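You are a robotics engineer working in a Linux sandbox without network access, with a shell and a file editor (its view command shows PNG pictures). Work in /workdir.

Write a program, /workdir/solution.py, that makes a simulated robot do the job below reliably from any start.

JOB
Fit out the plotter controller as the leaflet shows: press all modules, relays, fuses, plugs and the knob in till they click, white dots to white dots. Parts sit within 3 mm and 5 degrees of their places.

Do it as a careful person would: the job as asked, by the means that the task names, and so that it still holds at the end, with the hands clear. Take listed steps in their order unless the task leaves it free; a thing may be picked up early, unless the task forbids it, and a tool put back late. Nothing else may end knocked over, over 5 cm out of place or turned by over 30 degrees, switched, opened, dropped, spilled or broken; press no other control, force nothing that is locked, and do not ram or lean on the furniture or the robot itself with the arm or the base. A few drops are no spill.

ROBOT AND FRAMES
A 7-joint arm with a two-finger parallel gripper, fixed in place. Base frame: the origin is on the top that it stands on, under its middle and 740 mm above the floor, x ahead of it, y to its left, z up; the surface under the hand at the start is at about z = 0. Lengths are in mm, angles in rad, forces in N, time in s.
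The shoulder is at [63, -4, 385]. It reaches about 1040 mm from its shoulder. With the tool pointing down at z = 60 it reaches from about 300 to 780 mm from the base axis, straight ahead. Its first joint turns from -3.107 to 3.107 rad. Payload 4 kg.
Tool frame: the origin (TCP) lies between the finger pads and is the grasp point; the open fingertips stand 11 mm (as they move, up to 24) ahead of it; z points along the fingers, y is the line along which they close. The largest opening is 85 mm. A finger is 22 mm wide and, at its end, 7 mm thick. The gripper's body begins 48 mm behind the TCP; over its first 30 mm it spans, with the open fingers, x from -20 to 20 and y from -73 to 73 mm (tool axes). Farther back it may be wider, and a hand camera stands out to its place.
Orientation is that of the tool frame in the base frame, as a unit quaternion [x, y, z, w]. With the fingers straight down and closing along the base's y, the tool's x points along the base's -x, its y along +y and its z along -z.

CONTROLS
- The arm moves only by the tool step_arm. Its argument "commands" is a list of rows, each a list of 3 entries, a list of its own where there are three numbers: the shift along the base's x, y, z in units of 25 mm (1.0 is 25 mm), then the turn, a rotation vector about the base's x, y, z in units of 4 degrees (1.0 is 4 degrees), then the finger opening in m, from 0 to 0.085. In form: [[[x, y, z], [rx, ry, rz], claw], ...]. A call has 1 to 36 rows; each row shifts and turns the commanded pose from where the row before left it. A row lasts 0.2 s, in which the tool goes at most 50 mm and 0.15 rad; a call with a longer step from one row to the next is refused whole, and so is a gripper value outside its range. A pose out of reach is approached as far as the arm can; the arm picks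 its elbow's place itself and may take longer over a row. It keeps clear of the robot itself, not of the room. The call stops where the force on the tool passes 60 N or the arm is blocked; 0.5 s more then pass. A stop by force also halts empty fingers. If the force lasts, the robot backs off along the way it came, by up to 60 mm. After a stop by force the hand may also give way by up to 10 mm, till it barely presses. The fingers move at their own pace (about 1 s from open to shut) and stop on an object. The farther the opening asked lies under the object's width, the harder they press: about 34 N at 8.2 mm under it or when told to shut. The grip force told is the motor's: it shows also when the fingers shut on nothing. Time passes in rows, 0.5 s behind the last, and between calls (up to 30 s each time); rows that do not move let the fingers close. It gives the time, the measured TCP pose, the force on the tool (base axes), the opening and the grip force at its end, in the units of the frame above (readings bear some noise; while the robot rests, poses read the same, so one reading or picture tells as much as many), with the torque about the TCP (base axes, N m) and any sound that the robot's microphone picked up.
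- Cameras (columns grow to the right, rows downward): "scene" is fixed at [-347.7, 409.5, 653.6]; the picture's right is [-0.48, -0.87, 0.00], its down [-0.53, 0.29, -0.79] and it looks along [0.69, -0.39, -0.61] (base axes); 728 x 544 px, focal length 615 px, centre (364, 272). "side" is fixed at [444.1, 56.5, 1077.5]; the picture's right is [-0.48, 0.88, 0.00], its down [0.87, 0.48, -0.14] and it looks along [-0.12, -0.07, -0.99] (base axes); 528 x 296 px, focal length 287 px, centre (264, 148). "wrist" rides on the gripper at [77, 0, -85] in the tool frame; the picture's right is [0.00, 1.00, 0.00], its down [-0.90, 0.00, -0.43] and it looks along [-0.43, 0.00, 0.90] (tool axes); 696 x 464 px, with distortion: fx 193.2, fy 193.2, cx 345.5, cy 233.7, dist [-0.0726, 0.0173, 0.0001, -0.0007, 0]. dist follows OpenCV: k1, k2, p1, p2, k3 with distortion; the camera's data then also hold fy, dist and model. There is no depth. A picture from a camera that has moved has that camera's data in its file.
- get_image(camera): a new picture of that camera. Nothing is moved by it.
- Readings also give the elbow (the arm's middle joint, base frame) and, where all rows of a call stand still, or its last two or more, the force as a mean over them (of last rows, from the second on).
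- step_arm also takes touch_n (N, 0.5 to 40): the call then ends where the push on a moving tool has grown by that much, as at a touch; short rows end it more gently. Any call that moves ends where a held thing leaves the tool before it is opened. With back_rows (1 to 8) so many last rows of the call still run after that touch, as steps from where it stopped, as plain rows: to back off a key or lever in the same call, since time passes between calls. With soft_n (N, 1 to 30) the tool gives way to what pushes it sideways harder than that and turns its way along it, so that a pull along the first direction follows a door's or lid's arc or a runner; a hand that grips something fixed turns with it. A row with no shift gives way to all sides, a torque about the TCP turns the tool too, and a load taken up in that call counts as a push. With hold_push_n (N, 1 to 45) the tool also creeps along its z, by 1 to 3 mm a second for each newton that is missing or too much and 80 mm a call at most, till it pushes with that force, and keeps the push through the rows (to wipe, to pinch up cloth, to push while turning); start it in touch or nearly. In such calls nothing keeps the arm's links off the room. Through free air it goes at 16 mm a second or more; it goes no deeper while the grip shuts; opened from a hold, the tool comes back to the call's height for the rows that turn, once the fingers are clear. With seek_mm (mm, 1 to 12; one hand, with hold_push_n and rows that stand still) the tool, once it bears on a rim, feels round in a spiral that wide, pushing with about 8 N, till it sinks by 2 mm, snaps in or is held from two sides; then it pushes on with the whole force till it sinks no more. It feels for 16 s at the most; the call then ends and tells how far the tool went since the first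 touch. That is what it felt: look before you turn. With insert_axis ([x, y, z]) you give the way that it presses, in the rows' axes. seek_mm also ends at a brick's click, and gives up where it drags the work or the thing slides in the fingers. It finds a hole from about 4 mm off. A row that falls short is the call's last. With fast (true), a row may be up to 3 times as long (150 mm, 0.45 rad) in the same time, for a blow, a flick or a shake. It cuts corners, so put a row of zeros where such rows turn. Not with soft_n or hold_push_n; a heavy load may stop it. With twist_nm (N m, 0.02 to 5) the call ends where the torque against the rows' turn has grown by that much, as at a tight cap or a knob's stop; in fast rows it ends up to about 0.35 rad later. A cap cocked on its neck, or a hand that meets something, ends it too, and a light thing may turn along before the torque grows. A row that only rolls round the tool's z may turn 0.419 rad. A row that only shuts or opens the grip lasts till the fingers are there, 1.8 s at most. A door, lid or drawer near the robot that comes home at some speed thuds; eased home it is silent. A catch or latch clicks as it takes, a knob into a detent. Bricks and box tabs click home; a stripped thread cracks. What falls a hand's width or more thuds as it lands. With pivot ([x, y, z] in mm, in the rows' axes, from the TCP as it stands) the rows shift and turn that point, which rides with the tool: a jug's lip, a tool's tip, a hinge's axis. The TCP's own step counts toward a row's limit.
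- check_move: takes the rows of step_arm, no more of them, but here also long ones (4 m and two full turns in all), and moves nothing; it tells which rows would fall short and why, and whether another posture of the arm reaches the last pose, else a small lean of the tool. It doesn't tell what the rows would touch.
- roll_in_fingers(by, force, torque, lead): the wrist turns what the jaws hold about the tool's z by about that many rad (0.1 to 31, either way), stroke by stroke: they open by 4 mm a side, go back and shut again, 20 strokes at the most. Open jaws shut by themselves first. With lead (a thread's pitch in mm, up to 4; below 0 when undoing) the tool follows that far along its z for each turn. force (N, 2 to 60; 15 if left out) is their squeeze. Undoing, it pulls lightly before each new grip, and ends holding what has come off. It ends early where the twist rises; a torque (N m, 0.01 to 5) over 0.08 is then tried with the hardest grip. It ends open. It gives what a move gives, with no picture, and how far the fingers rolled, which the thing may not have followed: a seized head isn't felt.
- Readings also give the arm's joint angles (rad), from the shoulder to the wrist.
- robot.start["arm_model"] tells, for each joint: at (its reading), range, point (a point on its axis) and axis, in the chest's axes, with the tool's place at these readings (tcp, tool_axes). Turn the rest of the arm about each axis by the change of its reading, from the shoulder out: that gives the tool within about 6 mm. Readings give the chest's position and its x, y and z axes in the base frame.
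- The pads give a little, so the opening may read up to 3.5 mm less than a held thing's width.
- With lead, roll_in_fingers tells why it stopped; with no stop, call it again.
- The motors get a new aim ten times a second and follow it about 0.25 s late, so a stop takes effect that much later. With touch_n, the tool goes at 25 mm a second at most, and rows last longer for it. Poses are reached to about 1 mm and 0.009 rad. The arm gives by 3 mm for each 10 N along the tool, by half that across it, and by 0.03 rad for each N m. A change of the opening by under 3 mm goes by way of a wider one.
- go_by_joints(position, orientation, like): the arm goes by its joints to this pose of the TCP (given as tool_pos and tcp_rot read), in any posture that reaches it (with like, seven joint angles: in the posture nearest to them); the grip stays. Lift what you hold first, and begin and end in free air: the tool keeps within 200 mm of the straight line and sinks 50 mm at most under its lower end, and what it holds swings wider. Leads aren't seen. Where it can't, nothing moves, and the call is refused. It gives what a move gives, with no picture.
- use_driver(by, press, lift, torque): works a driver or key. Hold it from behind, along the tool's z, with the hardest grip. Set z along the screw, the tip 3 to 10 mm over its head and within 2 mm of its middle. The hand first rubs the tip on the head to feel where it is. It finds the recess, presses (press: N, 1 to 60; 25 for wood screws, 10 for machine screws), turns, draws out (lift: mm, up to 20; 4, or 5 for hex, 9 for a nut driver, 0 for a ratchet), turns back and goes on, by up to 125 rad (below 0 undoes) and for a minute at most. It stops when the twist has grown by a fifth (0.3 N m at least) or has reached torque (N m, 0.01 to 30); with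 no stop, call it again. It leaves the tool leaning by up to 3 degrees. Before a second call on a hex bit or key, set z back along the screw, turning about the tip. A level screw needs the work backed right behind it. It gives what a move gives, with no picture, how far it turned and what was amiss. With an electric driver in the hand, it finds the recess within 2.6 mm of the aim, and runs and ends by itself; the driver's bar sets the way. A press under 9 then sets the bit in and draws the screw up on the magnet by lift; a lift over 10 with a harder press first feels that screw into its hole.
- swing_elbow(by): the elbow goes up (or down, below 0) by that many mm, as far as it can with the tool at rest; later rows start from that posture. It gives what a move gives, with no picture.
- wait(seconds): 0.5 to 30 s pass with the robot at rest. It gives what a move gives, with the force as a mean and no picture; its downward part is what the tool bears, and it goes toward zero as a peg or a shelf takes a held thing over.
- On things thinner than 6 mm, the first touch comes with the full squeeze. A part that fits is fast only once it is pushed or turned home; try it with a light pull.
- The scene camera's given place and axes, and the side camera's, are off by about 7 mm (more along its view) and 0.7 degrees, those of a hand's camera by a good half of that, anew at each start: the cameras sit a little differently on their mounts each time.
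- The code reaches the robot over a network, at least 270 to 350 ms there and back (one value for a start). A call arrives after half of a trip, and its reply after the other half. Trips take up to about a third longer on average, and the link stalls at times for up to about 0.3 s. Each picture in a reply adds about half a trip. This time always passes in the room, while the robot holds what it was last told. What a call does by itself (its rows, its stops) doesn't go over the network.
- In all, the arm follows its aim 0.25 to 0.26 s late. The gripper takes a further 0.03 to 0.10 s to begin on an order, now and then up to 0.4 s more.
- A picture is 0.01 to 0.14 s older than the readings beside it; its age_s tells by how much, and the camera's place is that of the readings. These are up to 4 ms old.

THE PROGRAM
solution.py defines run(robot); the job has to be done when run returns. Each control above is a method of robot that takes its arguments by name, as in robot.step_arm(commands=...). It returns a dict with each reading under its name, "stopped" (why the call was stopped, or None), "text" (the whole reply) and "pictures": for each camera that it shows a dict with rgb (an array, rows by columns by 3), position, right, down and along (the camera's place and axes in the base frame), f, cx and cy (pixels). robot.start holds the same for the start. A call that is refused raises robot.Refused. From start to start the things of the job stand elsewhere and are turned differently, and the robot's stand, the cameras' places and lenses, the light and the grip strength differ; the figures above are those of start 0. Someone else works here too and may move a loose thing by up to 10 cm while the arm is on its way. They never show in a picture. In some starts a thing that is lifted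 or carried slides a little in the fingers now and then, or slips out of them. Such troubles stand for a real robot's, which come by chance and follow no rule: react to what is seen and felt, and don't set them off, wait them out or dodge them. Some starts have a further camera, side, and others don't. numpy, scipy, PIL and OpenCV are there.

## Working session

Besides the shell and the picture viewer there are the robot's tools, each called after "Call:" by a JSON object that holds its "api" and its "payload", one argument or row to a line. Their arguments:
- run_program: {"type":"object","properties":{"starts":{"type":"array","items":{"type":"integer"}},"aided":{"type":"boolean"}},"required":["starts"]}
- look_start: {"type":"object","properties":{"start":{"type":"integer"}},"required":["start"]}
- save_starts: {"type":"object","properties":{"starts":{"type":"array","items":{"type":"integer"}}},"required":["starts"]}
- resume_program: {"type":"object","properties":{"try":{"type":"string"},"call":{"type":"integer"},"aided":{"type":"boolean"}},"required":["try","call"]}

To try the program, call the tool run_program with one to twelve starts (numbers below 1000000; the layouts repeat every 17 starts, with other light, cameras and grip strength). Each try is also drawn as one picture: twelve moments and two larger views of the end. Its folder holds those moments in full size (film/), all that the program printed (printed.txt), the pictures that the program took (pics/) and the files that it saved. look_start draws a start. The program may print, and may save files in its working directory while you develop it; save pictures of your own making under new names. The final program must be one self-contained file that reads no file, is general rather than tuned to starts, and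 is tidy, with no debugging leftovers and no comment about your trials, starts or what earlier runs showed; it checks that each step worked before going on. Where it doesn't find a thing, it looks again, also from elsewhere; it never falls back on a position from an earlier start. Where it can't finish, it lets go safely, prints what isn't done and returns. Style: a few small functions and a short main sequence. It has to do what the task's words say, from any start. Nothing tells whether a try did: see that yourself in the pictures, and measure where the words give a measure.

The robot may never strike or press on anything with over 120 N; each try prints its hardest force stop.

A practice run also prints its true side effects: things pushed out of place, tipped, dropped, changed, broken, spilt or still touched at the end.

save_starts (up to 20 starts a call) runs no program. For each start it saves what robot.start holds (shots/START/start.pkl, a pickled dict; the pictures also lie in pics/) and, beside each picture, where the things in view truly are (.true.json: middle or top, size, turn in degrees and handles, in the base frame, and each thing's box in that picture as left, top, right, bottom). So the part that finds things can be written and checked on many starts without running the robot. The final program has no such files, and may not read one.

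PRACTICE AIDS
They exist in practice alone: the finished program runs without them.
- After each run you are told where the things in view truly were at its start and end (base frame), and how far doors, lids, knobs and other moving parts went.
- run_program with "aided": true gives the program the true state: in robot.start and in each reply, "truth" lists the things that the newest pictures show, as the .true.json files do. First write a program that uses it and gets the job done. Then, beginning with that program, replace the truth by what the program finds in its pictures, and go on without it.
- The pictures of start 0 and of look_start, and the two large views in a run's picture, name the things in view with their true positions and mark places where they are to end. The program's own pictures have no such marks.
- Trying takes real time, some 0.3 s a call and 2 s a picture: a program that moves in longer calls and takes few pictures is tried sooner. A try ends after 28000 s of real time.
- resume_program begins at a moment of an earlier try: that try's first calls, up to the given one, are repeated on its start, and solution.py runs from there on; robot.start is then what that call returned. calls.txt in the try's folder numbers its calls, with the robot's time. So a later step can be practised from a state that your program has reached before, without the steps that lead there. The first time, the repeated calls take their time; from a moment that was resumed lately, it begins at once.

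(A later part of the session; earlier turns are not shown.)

```bash
cd /workdir && cat src/e_fit.py src/f_parts.py src/g_bench.py
```

```text
# ---------------------------------------------------------------- fitting a model to pictures

CONTRAST = np.float32([[0.33, 0.7, 0.35], [0.33, -0.7, 0.35], [0.33, 0, -0.7]])
FREE = np.eye(6)
FLAT = FREE[[0, 1, 5]]


def blurred(image, sigma):
    return cv2.GaussianBlur(np.float32(image), (0, 0), sigma).reshape(image.shape)


def spread(image, known, sigma):
    """The local mean of the image where it is known, carried on into the rest."""
    both = np.dstack([image * known[..., None], known])
    both = blurred(both, sigma) + 1e-4 * both.mean((0, 1)) + 1e-12
    return both[..., :-1] / both[..., -1:]


def plausible(seen, own):
    """The colour nearest to the seen one that light, shade and glare can make of a material's own."""
    level, own_level = seen.mean(-1, keepdims=True), own.mean(-1, keepdims=True)
    tint, own_tint = seen - level, own - own_level
    strength = (tint * own_tint).sum(-1, keepdims=True) / ((own_tint ** 2).sum(-1, keepdims=True) + 1)
    level = np.clip(level, 0.5 * own_level - 10, 1.5 * own_level + 25)
    expected = level + np.clip(strength, 0.45, 1.5) * own_tint
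    return expected + np.clip(seen - expected, -0.04 * level, 0.04 * level)


class Patch:
    """The part of a view about a point, resampled as if the camera were aimed at it."""

    def __init__(self, view, middle, radius, spacing):
        self.eye, self.spacing = view.camera[:3, 3], spacing
        self.distance, self.along = np.linalg.norm(middle - self.eye), unit(middle - self.eye)
        across = unit(np.cross(self.along, (0.8, 0.5, 0.1)))
        self.axes, steps = np.array([across, np.cross(self.along, across)]), np.arange(-radius, radius + 0.01, spacing)
        points = middle + grid(steps, steps) @ self.axes
        self.rays, self.shape = unit(points - self.eye), (len(steps), len(steps))
        pixels = view.project(points).reshape(self.shape + (2,))
        self.rgb, self.free = sample(view.rgb, pixels), sample(view.free, pixels) > 0
        self.pixel = spacing / np.linalg.norm(np.diff(pixels, axis=0), axis=2).mean()

    def cast(self, model, pose):
        depth, face = model.cast((self.eye - pose[:3, 3]) @ pose[:3, :3], self.rays @ pose[:3, :3])
        return depth.reshape(self.shape), face.reshape(self.shape)

    def draw(self, model, pose, blur):
        """The patch, the model drawn over its background in the best-fitting colours, and the model's depth."""
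        depth, face = self.cast(model, pose)
        faces = np.unique(face[face >= 0])
        sigma = np.hypot(blur, 0.8 * self.pixel) / self.spacing
        seen, cover = blurred(self.rgb, blur / self.spacing), blurred(face[..., None] == np.r_[-1, faces], sigma)
        ground = cover[..., :1] * spread(seen, (cover[..., 0] > 0.95) & self.free, sigma + 1.2 / self.spacing)
        own = np.float32([COLOURS[model.materials[f // 3]] for f in faces]).reshape(-1, 3)
        shares = cover[self.free, 1:]
        colours = np.linalg.solve(shares.T @ shares + 0.5 * np.eye(len(faces)), shares.T @ (seen - ground)[self.free] + 0.5 * own)
        drawn = ground + cover[..., 1:] @ np.float32(plausible(colours, own))
        return seen, drawn, spread(np.where(face < 0, 0, depth - self.distance)[..., None], face >= 0, sigma) + self.distance

    def compare(self, model, pose, blur):
        """The misfit, and the normal equations for a step of the pose."""
        seen, drawn, depth = self.draw(model, pose, blur)
        error = (seen - drawn) @ CONTRAST
        square = (error ** 2).sum(2) / 12 ** 2
        slopes = np.stack(np.gradient(drawn @ CONTRAST, self.spacing, axis=(0, 1)), -1)
        used = self.free & ((slopes ** 2).sum((2, 3)) > 9)
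        rays, depth = self.rays[used.ravel()], depth[used]
        pull = slopes[used] @ self.axes
        pull = (pull - (pull @ rays[..., None]) * self.along) * (self.distance / depth)[..., None]
        lever = np.radians(self.eye + depth * rays - pose[:3, 3])
        weight = (1 + square[used]) ** -0.5
        rows = (np.dstack([pull, np.cross(lever[:, None], pull)]) * weight[:, None, None]).reshape(-1, 6)
        return np.log1p(square[self.free]).sum() * self.spacing ** 2, rows.T @ rows, -rows.T @ (error[used] * weight[:, None]).ravel()


def refine(model, pose, patches, freedom, blurs):
    """The pose that fits the patches best, moved only along the rows of freedom, and its misfit."""
    for blur in blurs:
        misfit, matrix, vector = (sum(terms) for terms in zip(*(patch.compare(model, pose, blur) for patch in patches)))
        matrix = freedom @ matrix @ freedom.T
        step = np.linalg.solve(matrix + (1e-4 * np.trace(matrix) + 1) * np.eye(len(freedom)), freedom @ vector) @ freedom
        pose = nudged(pose, 1.5 * step / max(1, np.abs(step / (1, 1, 1, 5, 5, 5)).max()))
    return pose, misfit


# ---------------------------------------------------------------- the board's marks

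def sight_marks(view, board, reach):
    """The marks that are found within reach of where they are expected, and their pixels."""
    step = 0.15 + reach / 40
    wide, narrow = (step * np.arange(-count, count + 1) for count in (int((reach + 3.4) / step), int(3.4 / step)))
    matches = []
    for *mark, radius in MARKS:
        pixels = view.project(apply(board, mark + grid(wide, wide, [0]))).reshape(len(wide), -1, 2)
        spot = blurred(np.hypot(narrow, narrow[:, None]) < radius, 0.5 / step)
        match = cv2.matchTemplate(sample(view.rgb, pixels)[..., 0], spot, cv2.TM_CCOEFF_NORMED)
        matches.append(np.maximum(match, 0) * view.shows(apply(board, [mark])))
    shifts = grid(*[row(len(matches[0]), step)] * 2, [0])
    together = shifts[sum(cv2.dilate(match, np.ones((5, 5))) ** 4 for match in matches).argmax()]
    matches = np.reshape(matches, (len(MARKS), -1)) * (np.linalg.norm(shifts - together, axis=1) < 3.5)
    good = matches.max(1) > 0.72
    return MARKS[good, :3], view.project(apply(board, (MARKS[:, :3] + shifts[matches.argmax(1)])[good]))


def fit_marks(views, board, mount, calibrate=False):
    """The board's pose and, to calibrate, the camera's true mount, with the marks that bear them out."""
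    def changed(step):
        return nudged(board, step[:3] @ FLAT), nudged(mount, step[3:]) if calibrate else mount

    def errors(step):
        pose, camera = changed(step)
        for view in views:
            view.camera = view.tool @ camera
        found = [view.project(apply(pose, marks)) - pixels for view, (marks, pixels) in zip(views, sights)]
        return np.r_[np.concatenate(found).ravel(), 0.01 * step]

    for reach in (15, 8, 3, 1.5):
        sights = [sight_marks(view, board, reach) for view in views]
        step = least_squares(errors, np.zeros(9 if calibrate else 3), loss='cauchy', f_scale=reach / 5).x
        agree = np.hypot(*errors(step)[:-len(step)].reshape(-1, 2).T) < 1
        board, mount = changed(step)
    return board, mount, np.concatenate([marks for marks, _ in sights])[agree]


# ---------------------------------------------------------------- finding the parts

@dataclass(eq=False)
class Part:
    """A part as seen: how well it matches, by how much it beats its other poses, and the room to leave round it."""
    kind: Kind
    pose: np.ndarray
    match: float = 1.0
    lead: float = 1.0
    doubt: float = 0.0

    @property
    def middle(self):
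        return apply(self.pose, [self.kind.model.middle])[0]


def strangeness(rgb, colours):
    """For each pixel and each colour, how badly the pixel goes with a surface of that colour."""
    seen = rgb[..., None, :]
    return np.log1p((((seen - plausible(seen, np.float32(colours))) @ CONTRAST) ** 2).sum(-1) / 8 ** 2)


def edges(image, weak):
    """The direction of the edge at each pixel, as its doubled angle's cosine and sine, faded where it is weak."""
    down, right = np.gradient(blurred(image, 0.6), axis=(0, 1))
    doubled = np.stack([(down ** 2 - right ** 2).sum(2), 2 * (down * right).sum(2)])
    return doubled / (np.hypot(*doubled) + weak ** 2)


def resting(model, spin, spot):
    """The model, turned by spin, with its middle over the spot and its lowest point level with it."""
    solids = model.boxes(spin)
    lowest = (solids.poses[:, 2, 3] - (np.abs(solids.poses[:, 2, :3]) * solids.halves).sum(1)).min()
    return shift(spot - np.r_[apply(spin, [model.middle])[0, :2], lowest]) @ spin


def angle_between(kind, pose, other):
    return min(np.linalg.norm(step_between(pose, other @ turn(Z, spin))[3:]) for spin in kind.spins)


def guesses(kind, views, spot):
    """Rough poses near the spot, for each way to lie, going by the part's colours and edges."""
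    model, offsets = kind.model, grid(range(-13, 14), range(-13, 14), (0, TRAY_TOP / 2, TRAY_TOP))
    patches, spectra = [Patch(view, spot, model.radius + 16, (model.radius + 16) / 24) for view in views], []
    for patch in patches:
        rim = np.r_[patch.rgb[[0, -1], ::5], patch.rgb[::5, [0, -1]].swapaxes(0, 1)].reshape(-1, 3)
        votes = np.sort(strangeness(patch.rgb, rim))[..., 4:5] - strangeness(patch.rgb, [COLOURS[m] for m in model.materials])
        spectra.append(np.fft.rfft2(np.r_[np.moveaxis(votes, 2, 0).clip(-1, 2), EW * edges(patch.rgb @ CONTRAST, 4)] * patch.free))
    found = []
    for (roll, pitch), yaw in itertools.product(kind.rests, range(0, 360, 15)):
        pose, scores = resting(model, turn(Z, yaw) @ turn(X, roll) @ turn(Y, pitch), spot * (1, 1, 0)), 0
        for patch, spectrum in zip(patches, spectra):
            masks = patch.cast(model, pose)[1][..., None] // 3 == np.arange(len(model.materials))
            own = np.fft.rfft2(np.r_[np.moveaxis(masks, 2, 0), edges(masks, 0.3)])
            sums = np.fft.fftshift(np.fft.irfft2((spectrum * own.conj()).sum(0), patch.shape))
            scores = scores + sample(np.float32(sums), offsets @ patch.axes[::-1].T / patch.spacing + 24)
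        found.append((scores.max(), shift(offsets[scores.argmax()]) @ pose))
    poses = []
    for _, pose in sorted(found, key=lambda entry: -entry[0]):
        if len(poses) < 14 and all(angle_between(kind, pose, other) > 50 for other in poses):
            poses.append(pose)
    return poses


def match_of(model, pose, patches):
    """How much of the detail about the model's place it explains: about 1 at best, 0 or less if it is not there."""
    explained, detail = 0, 1
    for patch in patches:
        seen, drawn, _ = patch.draw(model, pose, 0.7)
        near = (blurred(patch.cast(model, pose)[1] >= 0, 2 / patch.spacing) > 0.1) & patch.free
        bare = spread(seen, ~near & patch.free, 5 / patch.spacing)
        without, left = (np.log1p((((seen - image) @ CONTRAST) ** 2).sum(2) / 12 ** 2)[near].sum() for image in (bare, drawn))
        explained, detail = explained + without - left, detail + without + 0.1 * near.sum()
    return explained / detail


def settled(kind, pose, patches):
    """The pose fitted finely, and its misfit; it is flat on the table or a tray unless leaning fits clearly better."""
    model, blurs = kind.model, (1, 1, 0.7, 0.7, 0.5, 0.5)
    up = max(((turn(X, roll) @ turn(Y, pitch))[2, :3] for roll, pitch in kind.rests), key=lambda way: way @ pose[2, :3])
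    spin = make_pose(Rotation.align_vectors([Z], [pose[:3, :3] @ up])[0].as_matrix() @ pose[:3, :3], np.zeros(3))
    middle = apply(pose, [model.middle])[0]
    flat = min((refine(model, resting(model, spin, np.r_[middle[:2], floor]), patches, FLAT, blurs) for floor in (0, TRAY_TOP)),
               key=lambda fit: fit[1])
    leaning = refine(model, pose, patches, FREE, blurs * 2)
    DBG.append((flat[1]-leaning[1])/len(patches)/model.radius)
    return min(flat, (leaning[0], leaning[1] + LP * len(patches) * model.radius), key=lambda fit: fit[1])


def recognise(kind, views, spot):
    """The part of this kind that best explains the views near the spot."""
    model, poses = kind.model, guesses(kind, views, spot)
    patches = [Patch(view, spot, model.radius + 14, 0.9) for view in views]
    for freedom, blurs, keep in ((FREE[[0, 1, 2, 5]], (1.5, 1.5, 1, 1, 1), 6), (FREE, (1.5, 1.2, 1, 1, 1, 0.8), 3)):
        poses = [pose for pose, _ in sorted((refine(model, pose, patches, freedom, blurs) for pose in poses), key=lambda fit: fit[1])[:keep]]
    patches = [Patch(view, apply(poses[0], [model.middle])[0], model.radius + 6, 0.5) for view in views]
    (pose, misfit), *others = sorted((settled(kind, pose, patches) for pose in poses), key=lambda fit: fit[1])
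    rival = min((fit[1] for fit in others if angle_between(kind, pose, fit[0]) > 40), default=np.inf)
    return Part(kind, pose, match_of(model, pose, patches), rival - misfit)
EW,LP,DBG=3,1.5,[]


# ---------------------------------------------------------------- the bench and what is on it

class Bench:
    """What is known about the workplace, and the ways to look at it."""

    def __init__(self, arm):
        self.arm, self.loose, self.fitted = arm, [], []
        self.furniture, self.board, self.trays = STAND.boxes() + TABLE.boxes(), None, []
        self.unseen = TABLE.boxes(shift(290 * Z))

    def obstacles(self, without=None):
        boxes = self.furniture
        if self.board is not None:
            boxes += BOARD.boxes(self.board)
        for model, pose in zip(TRAYS, self.trays):
            boxes += model.boxes(pose)
        for part in self.loose + self.fitted:
            if part is not without:
                boxes += part.kind.model.hull(part.pose, part.doubt)
        return boxes

    def look_at(self, target, distance, slant, earlier=()):
        """A view of the target from about that far and that slant, and from another side than the earlier views."""
        arm, solid = self.arm, self.obstacles()
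        obstacles = solid + self.unseen
        yaw, tilt, bearing, zenith, stretch = grid(range(0, 360, 20), (-35, -20, 0, 20), (-90, -40, 0, 40, 90, 180),
                                                   (10, 25, 40, 55), (1, 1.25, 1.6, 2.1, 3)).T
        toward = (turn(Z, yaw + bearing) @ turn(Y, -zenith))[:, :3, 2]
        axes = (turn(Z, yaw) @ turn(Y, tilt) @ POINTING_DOWN)[:, :3, :3]
        eyes = target + distance * stretch[:, None] * toward
        poses = make_pose(axes, eyes - axes @ arm.mount[:3, 3])
        right, down, along = np.einsum('ni,nij->jn', -toward, axes @ arm.mount[:3, :3])
        costs = 4 * np.log(stretch) + np.abs(zenith - slant) / 25 + np.abs(bearing) / 200
        for view in earlier:
            costs += 4 * np.exp(-(np.linalg.norm(toward - unit(view.camera[:3, 3] - target), axis=1) * 45 / slant) ** 2)
        rows = np.flatnonzero((np.abs(right) < 0.7 * along) & (down > -0.75 * along) & (down < 0.02 * along))
        for some in np.array_split(rows[np.argsort(costs[rows])], 25):
            sight = target + np.linspace(0.3, 1, 15)[:, None, None] * (eyes[some] - target)
            clear = obstacles.gaps(hand_model(arm.opening).boxes(), poses[some], 15) >= 15
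            some = some[clear & (solid.distances(sight).min((0, 2)) > 8)]
            strains, postures = arm.kinematics.postures(poses[some, None], obstacles, arm.joints)
            total = costs[some] + strains + 0.5 * np.abs(postures - arm.joints).max(1)
            for best in np.argsort(total)[:min(2, np.isfinite(total).sum())]:
                with contextlib.suppress(Setback):
                    arm.travel(poses[some[best]], postures[best], obstacles)
                    return arm.look()
        raise Setback('no place to look from')

    def find_furniture(self):
        self.arm.glide(shift((360 - self.arm.pose[2, 3]) * Z) @ self.arm.pose, pace=30)
        views = [self.arm.look(), self.look_at(430 * X, 450, 10)]
        board, _ = find_board(views)
        views.append(self.look_at(board[:3, 3], 450, 10, views[1:]))
        board, _ = find_board(views)
        leaflet, _ = find_leaflet(views, board)
        views += [self.look_at(board[:3, 3] + side * leaflet[:3, 0], 450, 10) for side in (-280, 280)]
        leaflet, _ = find_leaflet(views, board)
        self.board, self.trays = board, [find_tray(views, leaflet, side)[0] for side in (-1, 1)]
        laundry, _ = find_bin(views, leaflet)
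        self.frame = leaflet @ shift(apply(inverse(leaflet), [laundry[:3, 3]])[0] * X)
        self.furniture += (LEAFLET.hull(leaflet @ LEAFLET_LEAN, 8) + LEAFLET_STAND.boxes(leaflet) + BIN.hull(laundry, 5)
                           + WALLS.boxes(make_pose(leaflet[:3, :3], laundry[:3, 3])))
        self.unseen = TABLE.boxes(shift(30 * Z))
        self.dev = leaflet, laundry
        return views
```

```bash
cd /workdir; for f in build.py dev/hooks.py dev/e3.py mock.py viz.py ev1.py dump.py; do echo "#### $f"; cat $f; done
```

```text
#### build.py
import glob,sys
def source(extra=()):
    return ''.join(open(f).read() for f in sorted(glob.glob('/workdir/src/*.py'))+list(extra))
if __name__=='__main__':
    open('/workdir/lib.py','w').write(source())
    open('/workdir/solution.py','w').write(source(sys.argv[1:]).rstrip()+'\n')
#### dev/hooks.py

import pickle as _pk, time as _time, traceback as _tb
np.set_printoptions(precision=2, suppress=True, linewidth=200)
_T0=_time.time()
def log(*a):
    with open('log.txt','a') as f: print(*a,file=f)
class Spy:
    """wraps the robot: logs calls, saves pictures"""
    def __init__(s,robot):
        s.r=robot;s.start=robot.start;s.Refused=robot.Refused;s.n=0;s.k=0;s.last=robot.start;s.tag='';s.truth=robot.start.get('truth',[])
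        globals()['SPY']=s
    def __getattr__(s,name):
        def call(**kw):
            s.k+=1
            try: r=getattr(s.r,name)(**kw)
            except s.Refused as e:
                log(f'    #{s.k}',name,'REFUSED',e,{k:np.round(v,2) for k,v in kw.items() if k!='commands'});raise
            s.truth=r.get('truth',s.truth)
            if name=='get_image':
                d=dict(r);d['state']={k:v for k,v in s.last.items() if k not in('pictures','truth','arm_model')};d['tag']=s.tag;d['call']=s.k
                d['pictures']={c:{k:v for k,v in p.items() if k!='rgb'} for c,p in r['pictures'].items()}
                _pk.dump(d,open(f'shot{s.n:03d}.pkl','wb'));log(f'    #{s.k} shot {s.n}',s.tag);s.n+=1
            elif 'tool_pos' in r:
                s.last=r
                extra=[l for l in r['text'].split('\n') if l.split(':')[0] not in('time','tool_pos','tcp_rot','ft_force','mean force','torque','grip_width','finger_force','joint angles','elbow','chest position','chest axes',"joints allow a turn about the tool's z of")]
                o={k:v for k,v in kw.items() if k not in('commands','position','orientation','like')}
                dq=f"dq {np.abs(np.array(r['joint angles'])-kw['like']).max():.2f} q {np.array(r['joint angles'])}" if 'like' in kw else f"d {np.sum([c[0] for c in kw['commands']],0)*25} g{kw['commands'][-1][2]*1000:.1f}" if 'commands' in kw else ''
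                log(f'    #{s.k}',name[:4],f"t{r['time']:.0f}/{_time.time()-_T0:.0f}",dq,o or '','->',r['tool_pos'],'F',r.get('mean force',r['ft_force']),'w',r['grip_width'],r['finger_force'],*extra)
            return r
        return call
def xyy(P): return np.r_[P[:2,3],heading(P[:3,0])]
#### dev/e3.py
@dataclass
class Part:
    kind: Kind
    pose: np.ndarray
    doubt: float = 0
def run(robot):
    robot=Spy(robot);arm=Arm(robot);bench=Bench(arm)
    robot.tag='room';V=bench.find_furniture()
    _pk.dump((bench.board,bench.trays,bench.frame,bench.dev),open('room.pkl','wb'))
    robot.tag='board';W=[]
    for p in ((-70,40),(70,40),(70,-40),(-70,-40),(0,0)):
        W.append(bench.look_at(apply(bench.board,[(*p,PCB)])[0],140,30,W))
    bench.board,arm.mount,k=fit_marks(W,bench.board,arm.mount,True);log('cal',xyy(bench.board),step_between(CAMERA_MOUNT,arm.mount),len(k))
    robot.tag='survey';T={}
    for u,v in ((130,-60),(130,-340),(370,-340),(370,-60),(610,-60),(610,-340),(850,-340),(850,-60)):
        try: bench.look_at(apply(bench.frame,[(u,v,0)])[0],250,15)
        except Setback as e: log(e)
    truth=[t for t in robot.start['truth'] if max(t['size'])<60]
    seen=set()
    for n,t in enumerate(truth):
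        if t['name'] in seen and t['tilt']==0 and 200<np.hypot(t['centre'][0]-60,t['centre'][1])<750: continue
        seen.add(t['name']);robot.tag=f'part {n} {t["name"]}';W=[]
        try:
            for i in range(3): W.append(bench.look_at(np.array(t['centre']),100,35,W))
        except Setback as e: log(e)
    _pk.dump(truth,open('truth.pkl','wb'))
#### mock.py
"""offline stand-in for the robot: kinematics + flat-shaded render. usage: python3 mock.py START"""
import sys,os,pickle,runpy,json,time
import numpy as np
from scipy.spatial.transform import Rotation
import lib as L
from lib import *
NAMES={'green motor plug':0,'orange power plug':1,'purple driver module':2,'yellow blade fuse':3,'red blade fuse':4,'red processor module':5,'grey display module':6,'blue relay':7,'black menu knob':8}
def truth_of(s):
    T={}
    for c in ['scene','wrist','side']:
        try: d=json.load(open(f'/workdir/shots/{s%17}/pics/000_{c}.true.json'))
        except FileNotFoundError: continue
        for t in d['things']: T[(t['name'],tuple(t['centre']))]=t
    return list(T.values())
class Mock:
    class Refused(Exception): pass
    def __init__(s,n):
        s.start=pickle.load(open(f'/workdir/shots/{n}/start.pkl','rb'));s.truth=s.start['truth']=truth_of(n);s.K=Kinematics(s.start)
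        s.q=np.array(s.start['joint angles']);s.P=s.K.forward(s.q[None])[0][0];s.w=85.;s.t=0;s.pic=s.start['pictures']['wrist']
        s.mount=nudged(CAMERA_MOUNT,np.random.default_rng(n).normal(size=6)*(3,3,3,.3,.3,.3));s.held=None;s.f=np.zeros(3)
        f=f'/workdir/tmp/world{n}.pkl'
        if os.path.exists(f): s.B,s.T,s.L,s.N,parts=pickle.load(open(f,'rb'));s.parts=[[LEAFLET_ORDER[k],p] for k,p in parts]
        else:
            b=[t for t in s.truth if 'board' in t['name']][0];s.B=flat_pose([*b['centre'][:2],b['yaw']]);s.L=s.B@shift(160*Y);s.T=[s.B@shift((x,-30,0)) for x in(-265,265)];s.N=s.B@shift((-440,-150,0))
            s.parts=[[k,shift(t['centre'])@turn(Z,t['yaw'])@turn(X,t['tilt'])@shift(-k.model.middle)] for t in s.truth if t['name'] in NAMES for k in [LEAFLET_ORDER[NAMES[t['name']]]]]
        v=View(s.pic,85,CAMERA_MOUNT);s.rays=v.rays(grid(range(696),range(464)))@v.camera[:3,:3]
    def reply(s,stopped=None,text=''):
        return {'stopped':stopped,'text':text,'time':s.t,'tool_pos':s.P[:3,3].round(1).tolist(),'tcp_rot':Rotation.from_matrix(s.P[:3,:3]).as_quat().round(3).tolist(),'ft_force':s.f.round(1).tolist(),'torque':[0,0,0],'grip_width':round(s.w,1),'finger_force':34. if s.held else 0.,'joint angles':s.q.round(3).tolist(),'pictures':{}}
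    def moved(s):
        if s.held: s.held[0][1]=s.P@s.held[1]
    def go_by_joints(s,position,orientation,like):
        s.t+=1+3*np.abs(s.q-like).max();s.q=np.array(like);s.P=make_pose(Rotation.from_quat(orientation).as_matrix(),position);s.moved();return s.reply()
    def wait(s,seconds): s.t+=seconds;return s.reply()
    def fingers(s,w): s.w=w
    def contact(s,**o): return None
    def step_arm(s,commands,**o):
        assert 1<=len(commands)<=36;s.t+=.8
        for d,r,w in commands:
            assert np.linalg.norm(d)<=2 and np.linalg.norm(r)*4<=8.6 and 0<=w<=.085
            s.P=nudged(s.P,np.r_[25*np.array(d),4*np.array(r)]);s.t+=.2;s.moved();s.fingers(1000*w)
            why=s.contact(**o)
            if why: break
        s.q=s.K.pulled(s.q,s.P);e=step_between(s.K.forward(s.q[None])[0][0],s.P)
        if abs(e).max()>1: print('MOCK: out of reach',e)
        return s.reply(why)
    def get_image(s,camera):
        C=s.P@s.mount;rays=s.rays@C[:3,:3].T;D=np.full(len(rays),np.inf);im=np.full((len(rays),3),180.)
        hand=Model([('black',a,b) for n,a,b in hand_model(s.w).solids if n in('pad','knuckle')])
        for m,P in [(TABLE,np.eye(4)),(BOARD,s.B),*zip(TRAYS,s.T),(LEAFLET,s.L@LEAFLET_LEAN),(BIN,s.N),(STAND,np.eye(4)),(hand,s.P)]+[(k.model,p) for k,p in s.parts]:
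            c=apply(P,[m.middle])[0]-C[:3,3];d2=c@c-m.radius**2;i=np.flatnonzero(rays@c>(d2**.5 if d2>0 else -1e9))
            d,f=m.cast((C[:3,3]-P[:3,3])@P[:3,:3],rays[i]@P[:3,:3]);k=d<D[i];D[i[k]]=d[k]
            im[i[k]]=np.array([COLOURS.get(n,(40,40,42)) for n in m.materials])[f[k]//3]*(.68+.32*abs(np.array([.3,.1,.95])@P[:3,:3]))[f[k]%3,None]
        im=cv2.GaussianBlur(im.reshape(696,464,3).transpose(1,0,2),(0,0),.75)+np.random.normal(size=(464,696,3))*1.5;N=s.P@CAMERA_MOUNT;s.t+=.5
        return {'pictures':{'wrist':dict(s.pic,rgb=np.uint8(im.clip(0,255)),position=N[:3,3],right=N[:3,0],down=N[:3,1],along=N[:3,2])}}
if __name__=='__main__':
    try: from mock2 import Mock
    except ImportError: pass
    for n in map(int,sys.argv[1:]):
        d=f'/workdir/tmp/mock{n}';os.makedirs(d,exist_ok=True);os.chdir(d);os.system('rm -f *.pkl log.txt');m=Mock(n);t=time.time()
        runpy.run_path('/workdir/solution.py')['run'](m);print(n,'robot time',round(m.t),'cpu',round(time.time()-t),getattr(m,'report',str)())
#### viz.py
from lib import *
import geo,pickle,glob,time,sys
from mont import mont
np.set_printoptions(precision=2,suppress=True,linewidth=170)
def bgr(v): return np.ascontiguousarray(np.clip(v.rgb if hasattr(v,'rgb') else v,0,255).astype(np.uint8)[...,::-1])
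def wire(im,project,boxes,col=(0,0,255),scale=1):
    C=grid((-1,1),(-1,1),(-1,1))
    for P,h in zip(boxes.poses,boxes.halves):
        c=apply(P,C*h)
        for i in range(8):
            for b in (1,2,4):
                if not i&b:
                    px=project(c[i]+np.linspace(0,1,12)[:,None]*(c[i|b]-c[i]))
                    cv2.polylines(im,[np.int32(np.clip((px+.5)*scale-.5,-5000,5000)*16)],False,col,1,cv2.LINE_AA,4)
    return im
def xyy(P): return np.r_[P[:2,3],heading(P[:3,0])]
def load_run(run,s):
    """list of dicts with picture (rgb), state, tag, truth"""
    d=f'/workdir/runs/{run:03d}_start{s}'
    fs=sorted(glob.glob(d+'/shot*.pkl'));ps=[p for p in sorted(glob.glob(d+'/pics/*_wrist.png'),key=lambda p:int(p.split('/')[-1].split('_')[0])) if not p.split('/')[-1].startswith('000_')]
    out=[]
    for i,f in enumerate(fs):
        r=pickle.load(open(f,'rb'));p=r['pictures'].get('wrist')
        if p is None: continue
        if 'rgb' not in p: r['png']=ps[len(out)]
        r['pic']=p;out.append(r)
    return out
def view_of(r,mount=CAMERA_MOUNT):
    p=dict(r['pic'])
    if 'rgb' not in p: p['rgb']=cv2.imread(r['png'])[...,::-1]
    return View(p,r['state']['grip_width'] if 'state' in r else 85,mount)
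#### ev1.py
from ba import *
from multiprocessing import Pool
def one(s):
    S,B,M=run_cal(11,s);T=pickle.load(open(f'runs/011_start{s}/truth.pkl','rb'));out=[];rng=np.random.default_rng(s);wb=white_balance([view_of(r,M) for r in S if r['tag']=='room'],pickle.load(open(f'runs/011_start{s}/room.pkl','rb'))[3][0])
    for n,t in enumerate(T):
        V=[view_of(r,M) for r in S if r['tag'].startswith(f'part {n} ')][:int(sys.argv[1])]
        if len(V)<2 or (s,t['name'])==(13,'red blade fuse'): continue
        for v in V: v.rgb*=wb
        DBG.clear();k=LEAFLET_ORDER[mock.NAMES[t['name']]];t0=time.time();p=recognise(k,V,np.r_[t['centre'][:2]+rng.uniform(-5,5,2),12])
        tilt=np.degrees(np.arccos(np.clip(p.pose[2,2],-1,1)));dy=(heading(p.pose[:3,0])-t['yaw']+180)%360-180
        if len(k.spins)>1: q=360/len(k.spins);dy=(dy+q/2)%q-q/2 if q>20 else 0
        if abs(p.pose[2,0])>.9: dy=0
        e=p.middle-t['centre'];bad=abs(e).max()>1.1 or abs(dy)>2.5 or abs(tilt-t['tilt'])>3
        out.append((bad,s,n,k.name,e,round(dy,1),round(tilt),t['tilt'],round(float(p.match),2),round(float(p.lead),2),round(time.time()-t0,1),round(float(DBG[0]),1),show(p,V)))
    return out
R=sum(Pool(2).map(one,(0,1,2,5,7,8,12,13)),[])
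sel=[r for r in R if r[0] or r[9]<15 or r[11]>.8]
for r in sel: print(*r[:-1])
G=[r for r in R if not r[0]];print(len(G),len(R),'std',np.std([r[4] for r in G],0),np.std([r[5] for r in G]),'time',np.mean([r[10] for r in R]))
print({k.name:(min(r[8] for r in G if r[3]==k.name),min(r[9] for r in G if r[3]==k.name)) for k in LEAFLET_ORDER if any(r[3]==k.name for r in G)})
if sel: cv2.imwrite('tmp/a.png',mont([r[-1] for r in sel[:18]],12//int(sys.argv[1]),1,[f'{r[1]}:{r[2]}' for r in sel]))
print('leaning',[(r[3],r[6],r[7],r[11]) for r in R if r[7]%90])
#### dump.py
import json,sys
for s in map(int,sys.argv[1:]):
    T={}
    print('== start',s)
    for c in ['scene','wrist','side']:
        d=json.load(open(f'shots/{s}/pics/000_{c}.true.json'))
        for t in d['things']:
            T[(t['name'],tuple(t.get('centre',t.get('top',[]))))]=t
    for k,t in sorted(T.items()):
        print('  ',t['name'],t.get('centre'),t['size'] if s==0 or 'knob' in t['name'] else '',t.get('yaw'),t.get('tilt'),t.get('foot_top_z'),{a:b for a,b in t.items() if a not in('name','centre','size','yaw','tilt','foot_top_z','box')} or '')
```

View /workdir/start0/pics/000_scene.png

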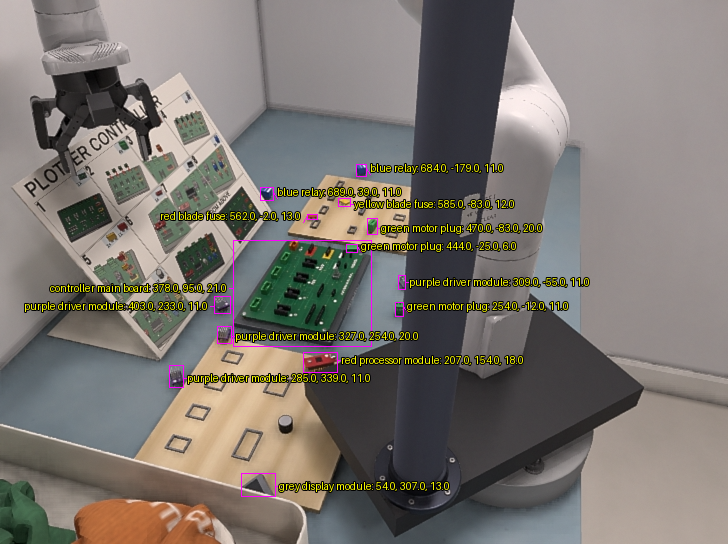

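```bash
cd /workdir && python3 dump.py 1 7; cat ba.py; cat mont.py
```

```text
== start 1
   blue relay [-5.0, -270.0, 20.0]  113.0 0 [9.0, 31.0] 
   blue relay [245.0, -191.0, 11.0]  32.0 0 [0.0, 22.0] 
   controller main board [350.0, -335.0, 21.0]  180.0 0 [0.0, 42.0] 
   green motor plug [-106.0, -328.0, 11.0]  117.0 0 [0.0, 22.0] 
   green motor plug [77.0, -586.0, 11.0]  119.0 0 [0.0, 22.0] 
   green motor plug [80.0, -406.0, 20.0]  -37.0 0 [9.0, 31.0] 
   green motor plug [202.0, -351.0, 6.0]  73.0 90 [0.0, 12.0] 
   grey display module [611.0, -262.0, 17.0]  12.0 0 [9.0, 25.0] 
   orange power plug [508.0, -293.0, 20.0]  105.0 0 [9.0, 31.0] 
   purple driver module [247.0, -458.0, 11.0]  -79.0 0 [0.0, 22.0] 
   purple driver module [573.0, -161.0, 11.0]  31.0 0 [0.0, 22.0] 
   purple driver module [586.0, -218.0, 20.0]  180.0 0 [9.0, 31.0] 
   purple driver module [617.0, -388.0, 20.0]  -140.0 0 [9.0, 31.0] 
   red blade fuse [350.0, -169.0, 3.0]  -44.0 90 [0.0, 5.0] 
   red processor module [662.0, -430.0, 18.0]  -150.0 0 [9.0, 27.0] 
   yellow blade fuse [293.0, -231.0, 3.0]  34.0 90 [0.0, 5.0] 
== start 7
   blue relay [270.0, -251.0, 11.0]  -150.0 0 [0.0, 22.0] 
   blue relay [345.0, -91.0, 20.0]  157.0 0 [9.0, 31.0] 
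   controller main board [370.0, 200.0, 21.0]  -94.0 0 [0.0, 42.0] 
   green motor plug [261.0, -57.0, 20.0]  145.0 0 [9.0, 31.0] 
   green motor plug [346.0, -139.0, 20.0]  -25.0 0 [9.0, 31.0] 
   green motor plug [524.0, -203.0, 11.0]  -71.0 0 [0.0, 22.0] 
   green motor plug [572.0, -85.0, 11.0]  -148.0 0 [0.0, 22.0] 
   grey display module [418.0, 509.0, 17.0]  -27.0 0 [9.0, 25.0] 
   orange power plug [423.0, -51.0, 20.0]  -150.0 0 [9.0, 31.0] 
   purple driver module [155.0, 215.0, 11.0]  102.0 0 [0.0, 22.0] 
   purple driver module [178.0, 303.0, 11.0]  -42.0 0 [0.0, 22.0] 
   purple driver module [228.0, 575.0, 20.0]  148.0 0 [9.0, 31.0] 
   purple driver module [333.0, 534.0, 20.0]  6.0 0 [9.0, 31.0] 
   red blade fuse [230.0, -129.0, 12.0]  73.0 90 [9.0, 14.0] 
   red processor module [169.0, 359.0, 14.0]  -167.0 16 [-1.0, 29.0] 
   yellow blade fuse [357.0, -230.0, 3.0]  26.0 90 [0.0, 5.0] 
from viz import *
def rectify(v,P,c,w,h,s,z=0,img=None,interp=cv2.INTER_CUBIC):
    a,b=np.meshgrid((np.arange(int(w*s))+.5)/s-w/2+c[0],c[1]+h/2-(np.arange(int(h*s))+.5)/s)
    Xw=apply(P,np.stack([a,b,0*a+z],-1).reshape(-1,3));m=v.project(Xw).astype(np.float32).reshape(a.shape+(2,))
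    return cv2.remap(v.rgb if img is None else img,m,None,interp),cv2.remap(v.free,m,None,cv2.INTER_NEAREST)
def setmount(V,M):
    for v in V: v.camera=v.tool@M
def P6(p): return shift(p[:3])@turn(p[3:6])
def blob(v,B,p,r,s=6):
    im,m=rectify(v,B,p,4*r+4,4*r+4,s,p[2]);g=np.log(im[...,0].clip(0)+25)
    if not m.all(): return None,0
    n=int((r+1.2)*s);a=np.arange(-n,n)+.5;T=np.float32(np.hypot(*np.meshgrid(a,a))<r*s);T=cv2.GaussianBlur(T,(0,0),.5*s)
    c=cv2.matchTemplate(np.float32(im[...,0]),T,cv2.TM_CCOEFF_NORMED);_,mx,_,(x,y)=cv2.minMaxLoc(c)
    if not(0<x<c.shape[1]-1 and 0<y<c.shape[0]-1): return None,0
    dx=(c[y,x+1]-c[y,x-1])/(2*(2*c[y,x]-c[y,x+1]-c[y,x-1]));dy=(c[y+1,x]-c[y-1,x])/(2*(2*c[y,x]-c[y+1,x]-c[y-1,x]))
    q=np.array(p)+((x+dx-(c.shape[1]-1)/2)/s,-(y+dy-(c.shape[0]-1)/2)/s,0)
    return v.project(apply(B,[q]))[0],mx
class Crop:
    def __init__(s,v,c,size,sc,up=Z):
        s.o=v.camera[:3,3];d=c-s.o;s.d=np.linalg.norm(d);a=d/s.d;r=unit(np.cross(a,up));s.R=np.c_[r,np.cross(a,r),a];s.f=sc*s.d;s.n=n=int(size*sc)
        g=np.arange(n)-(n-1)/2;u,w=np.meshgrid(g,g);s.rays=unit(np.stack([u,w,0*u+s.f],-1))@s.R.T
        m=v.project(s.o+s.rays*100).astype(np.float32);s.rgb=cv2.remap(v.rgb,m,None,cv2.INTER_LANCZOS4);s.free=cv2.remap(v.free,m,None,cv2.INTER_NEAREST)
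        J=np.array([m[n//2,n//2+2]-m[n//2,n//2],m[n//2+2,n//2]-m[n//2,n//2]])/2*sc;s.res=np.sqrt(abs(np.linalg.det(J)))
    def project(s,p):
        l=(p-s.o)@s.R;return l[...,:2]/l[...,2:]*s.f+(s.n-1)/2
def best_crops(V,c,size,sc,n,up=Z):
    C=[(i,Crop(v,c,size,1,up)) for i,v in enumerate(V)];C=sorted([k for k in C if k[1].free.mean()>.9],key=lambda k:-k[1].res)[:n]
    return [i for i,_ in C],[Crop(V[i],c,size,sc,up) for i,_ in C]
def calibrated(run,s,tag=None,f='calb'):
    B,M,h=pickle.load(open(f'/workdir/tmp/{f}{s}.pkl','rb'))
    return B,[view_of(r,M) for r in load_run(run,s) if tag is None or r['tag'].startswith(tag)]
import mock
def run_cal(run,s):
    import os
    f=f'/workdir/tmp/mount{run}_{s}.pkl';S=load_run(run,s)
    if not os.path.exists(f):
        b=[t for t in mock.truth_of(s) if 'main board' in t['name']][0]
        pickle.dump(fit_marks([view_of(r) for r in S if r['tag']=='board'],flat_pose([*b['centre'][:2],b['yaw']]),CAMERA_MOUNT,True)[:2],open(f,'wb'))
    return (S,*pickle.load(open(f,'rb')))
def show(part,V,n=100):
    o=[]
    for v in V:
        p=Patch(v,part.middle,part.kind.model.radius+8,.4);s,d,_=p.draw(part.kind.model,part.pose,.1);o.append(cv2.resize(geo.gam(np.vstack([bgr(s).swapaxes(0,1),bgr(d).swapaxes(0,1)]),.7),(n,2*n),interpolation=cv2.INTER_AREA))
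    return np.hstack(o)
import sys,cv2,numpy as np
def mont(ims,cols,scale=1.0,labels=None):
    h=max(i.shape[0] for i in ims);w=max(i.shape[1] for i in ims)
    h=int(h*scale);w=int(w*scale)
    rows=(len(ims)+cols-1)//cols
    M=np.zeros((rows*h,cols*w,3),np.uint8)
    for k,i in enumerate(ims):
        if i.ndim==2: i=cv2.cvtColor(i,cv2.COLOR_GRAY2BGR)
        if scale!=1: i=cv2.resize(i,(int(i.shape[1]*scale),int(i.shape[0]*scale)),interpolation=cv2.INTER_AREA if scale<1 else cv2.INTER_CUBIC)
        i=i.copy()
        if labels: cv2.putText(i,str(labels[k]),(3,12),0,0.42,(0,255,255),1)
        M[k//cols*h:k//cols*h+i.shape[0],k%cols*w:k%cols*w+i.shape[1]]=i
    return M
if __name__=='__main__':
    out,cols,scale=sys.argv[1],int(sys.argv[2]),float(sys.argv[3])
    fs=sys.argv[4:]
    cv2.imwrite(out,mont([cv2.imread(f) for f in fs],cols,scale,[f[-28:] for f in fs]))
```

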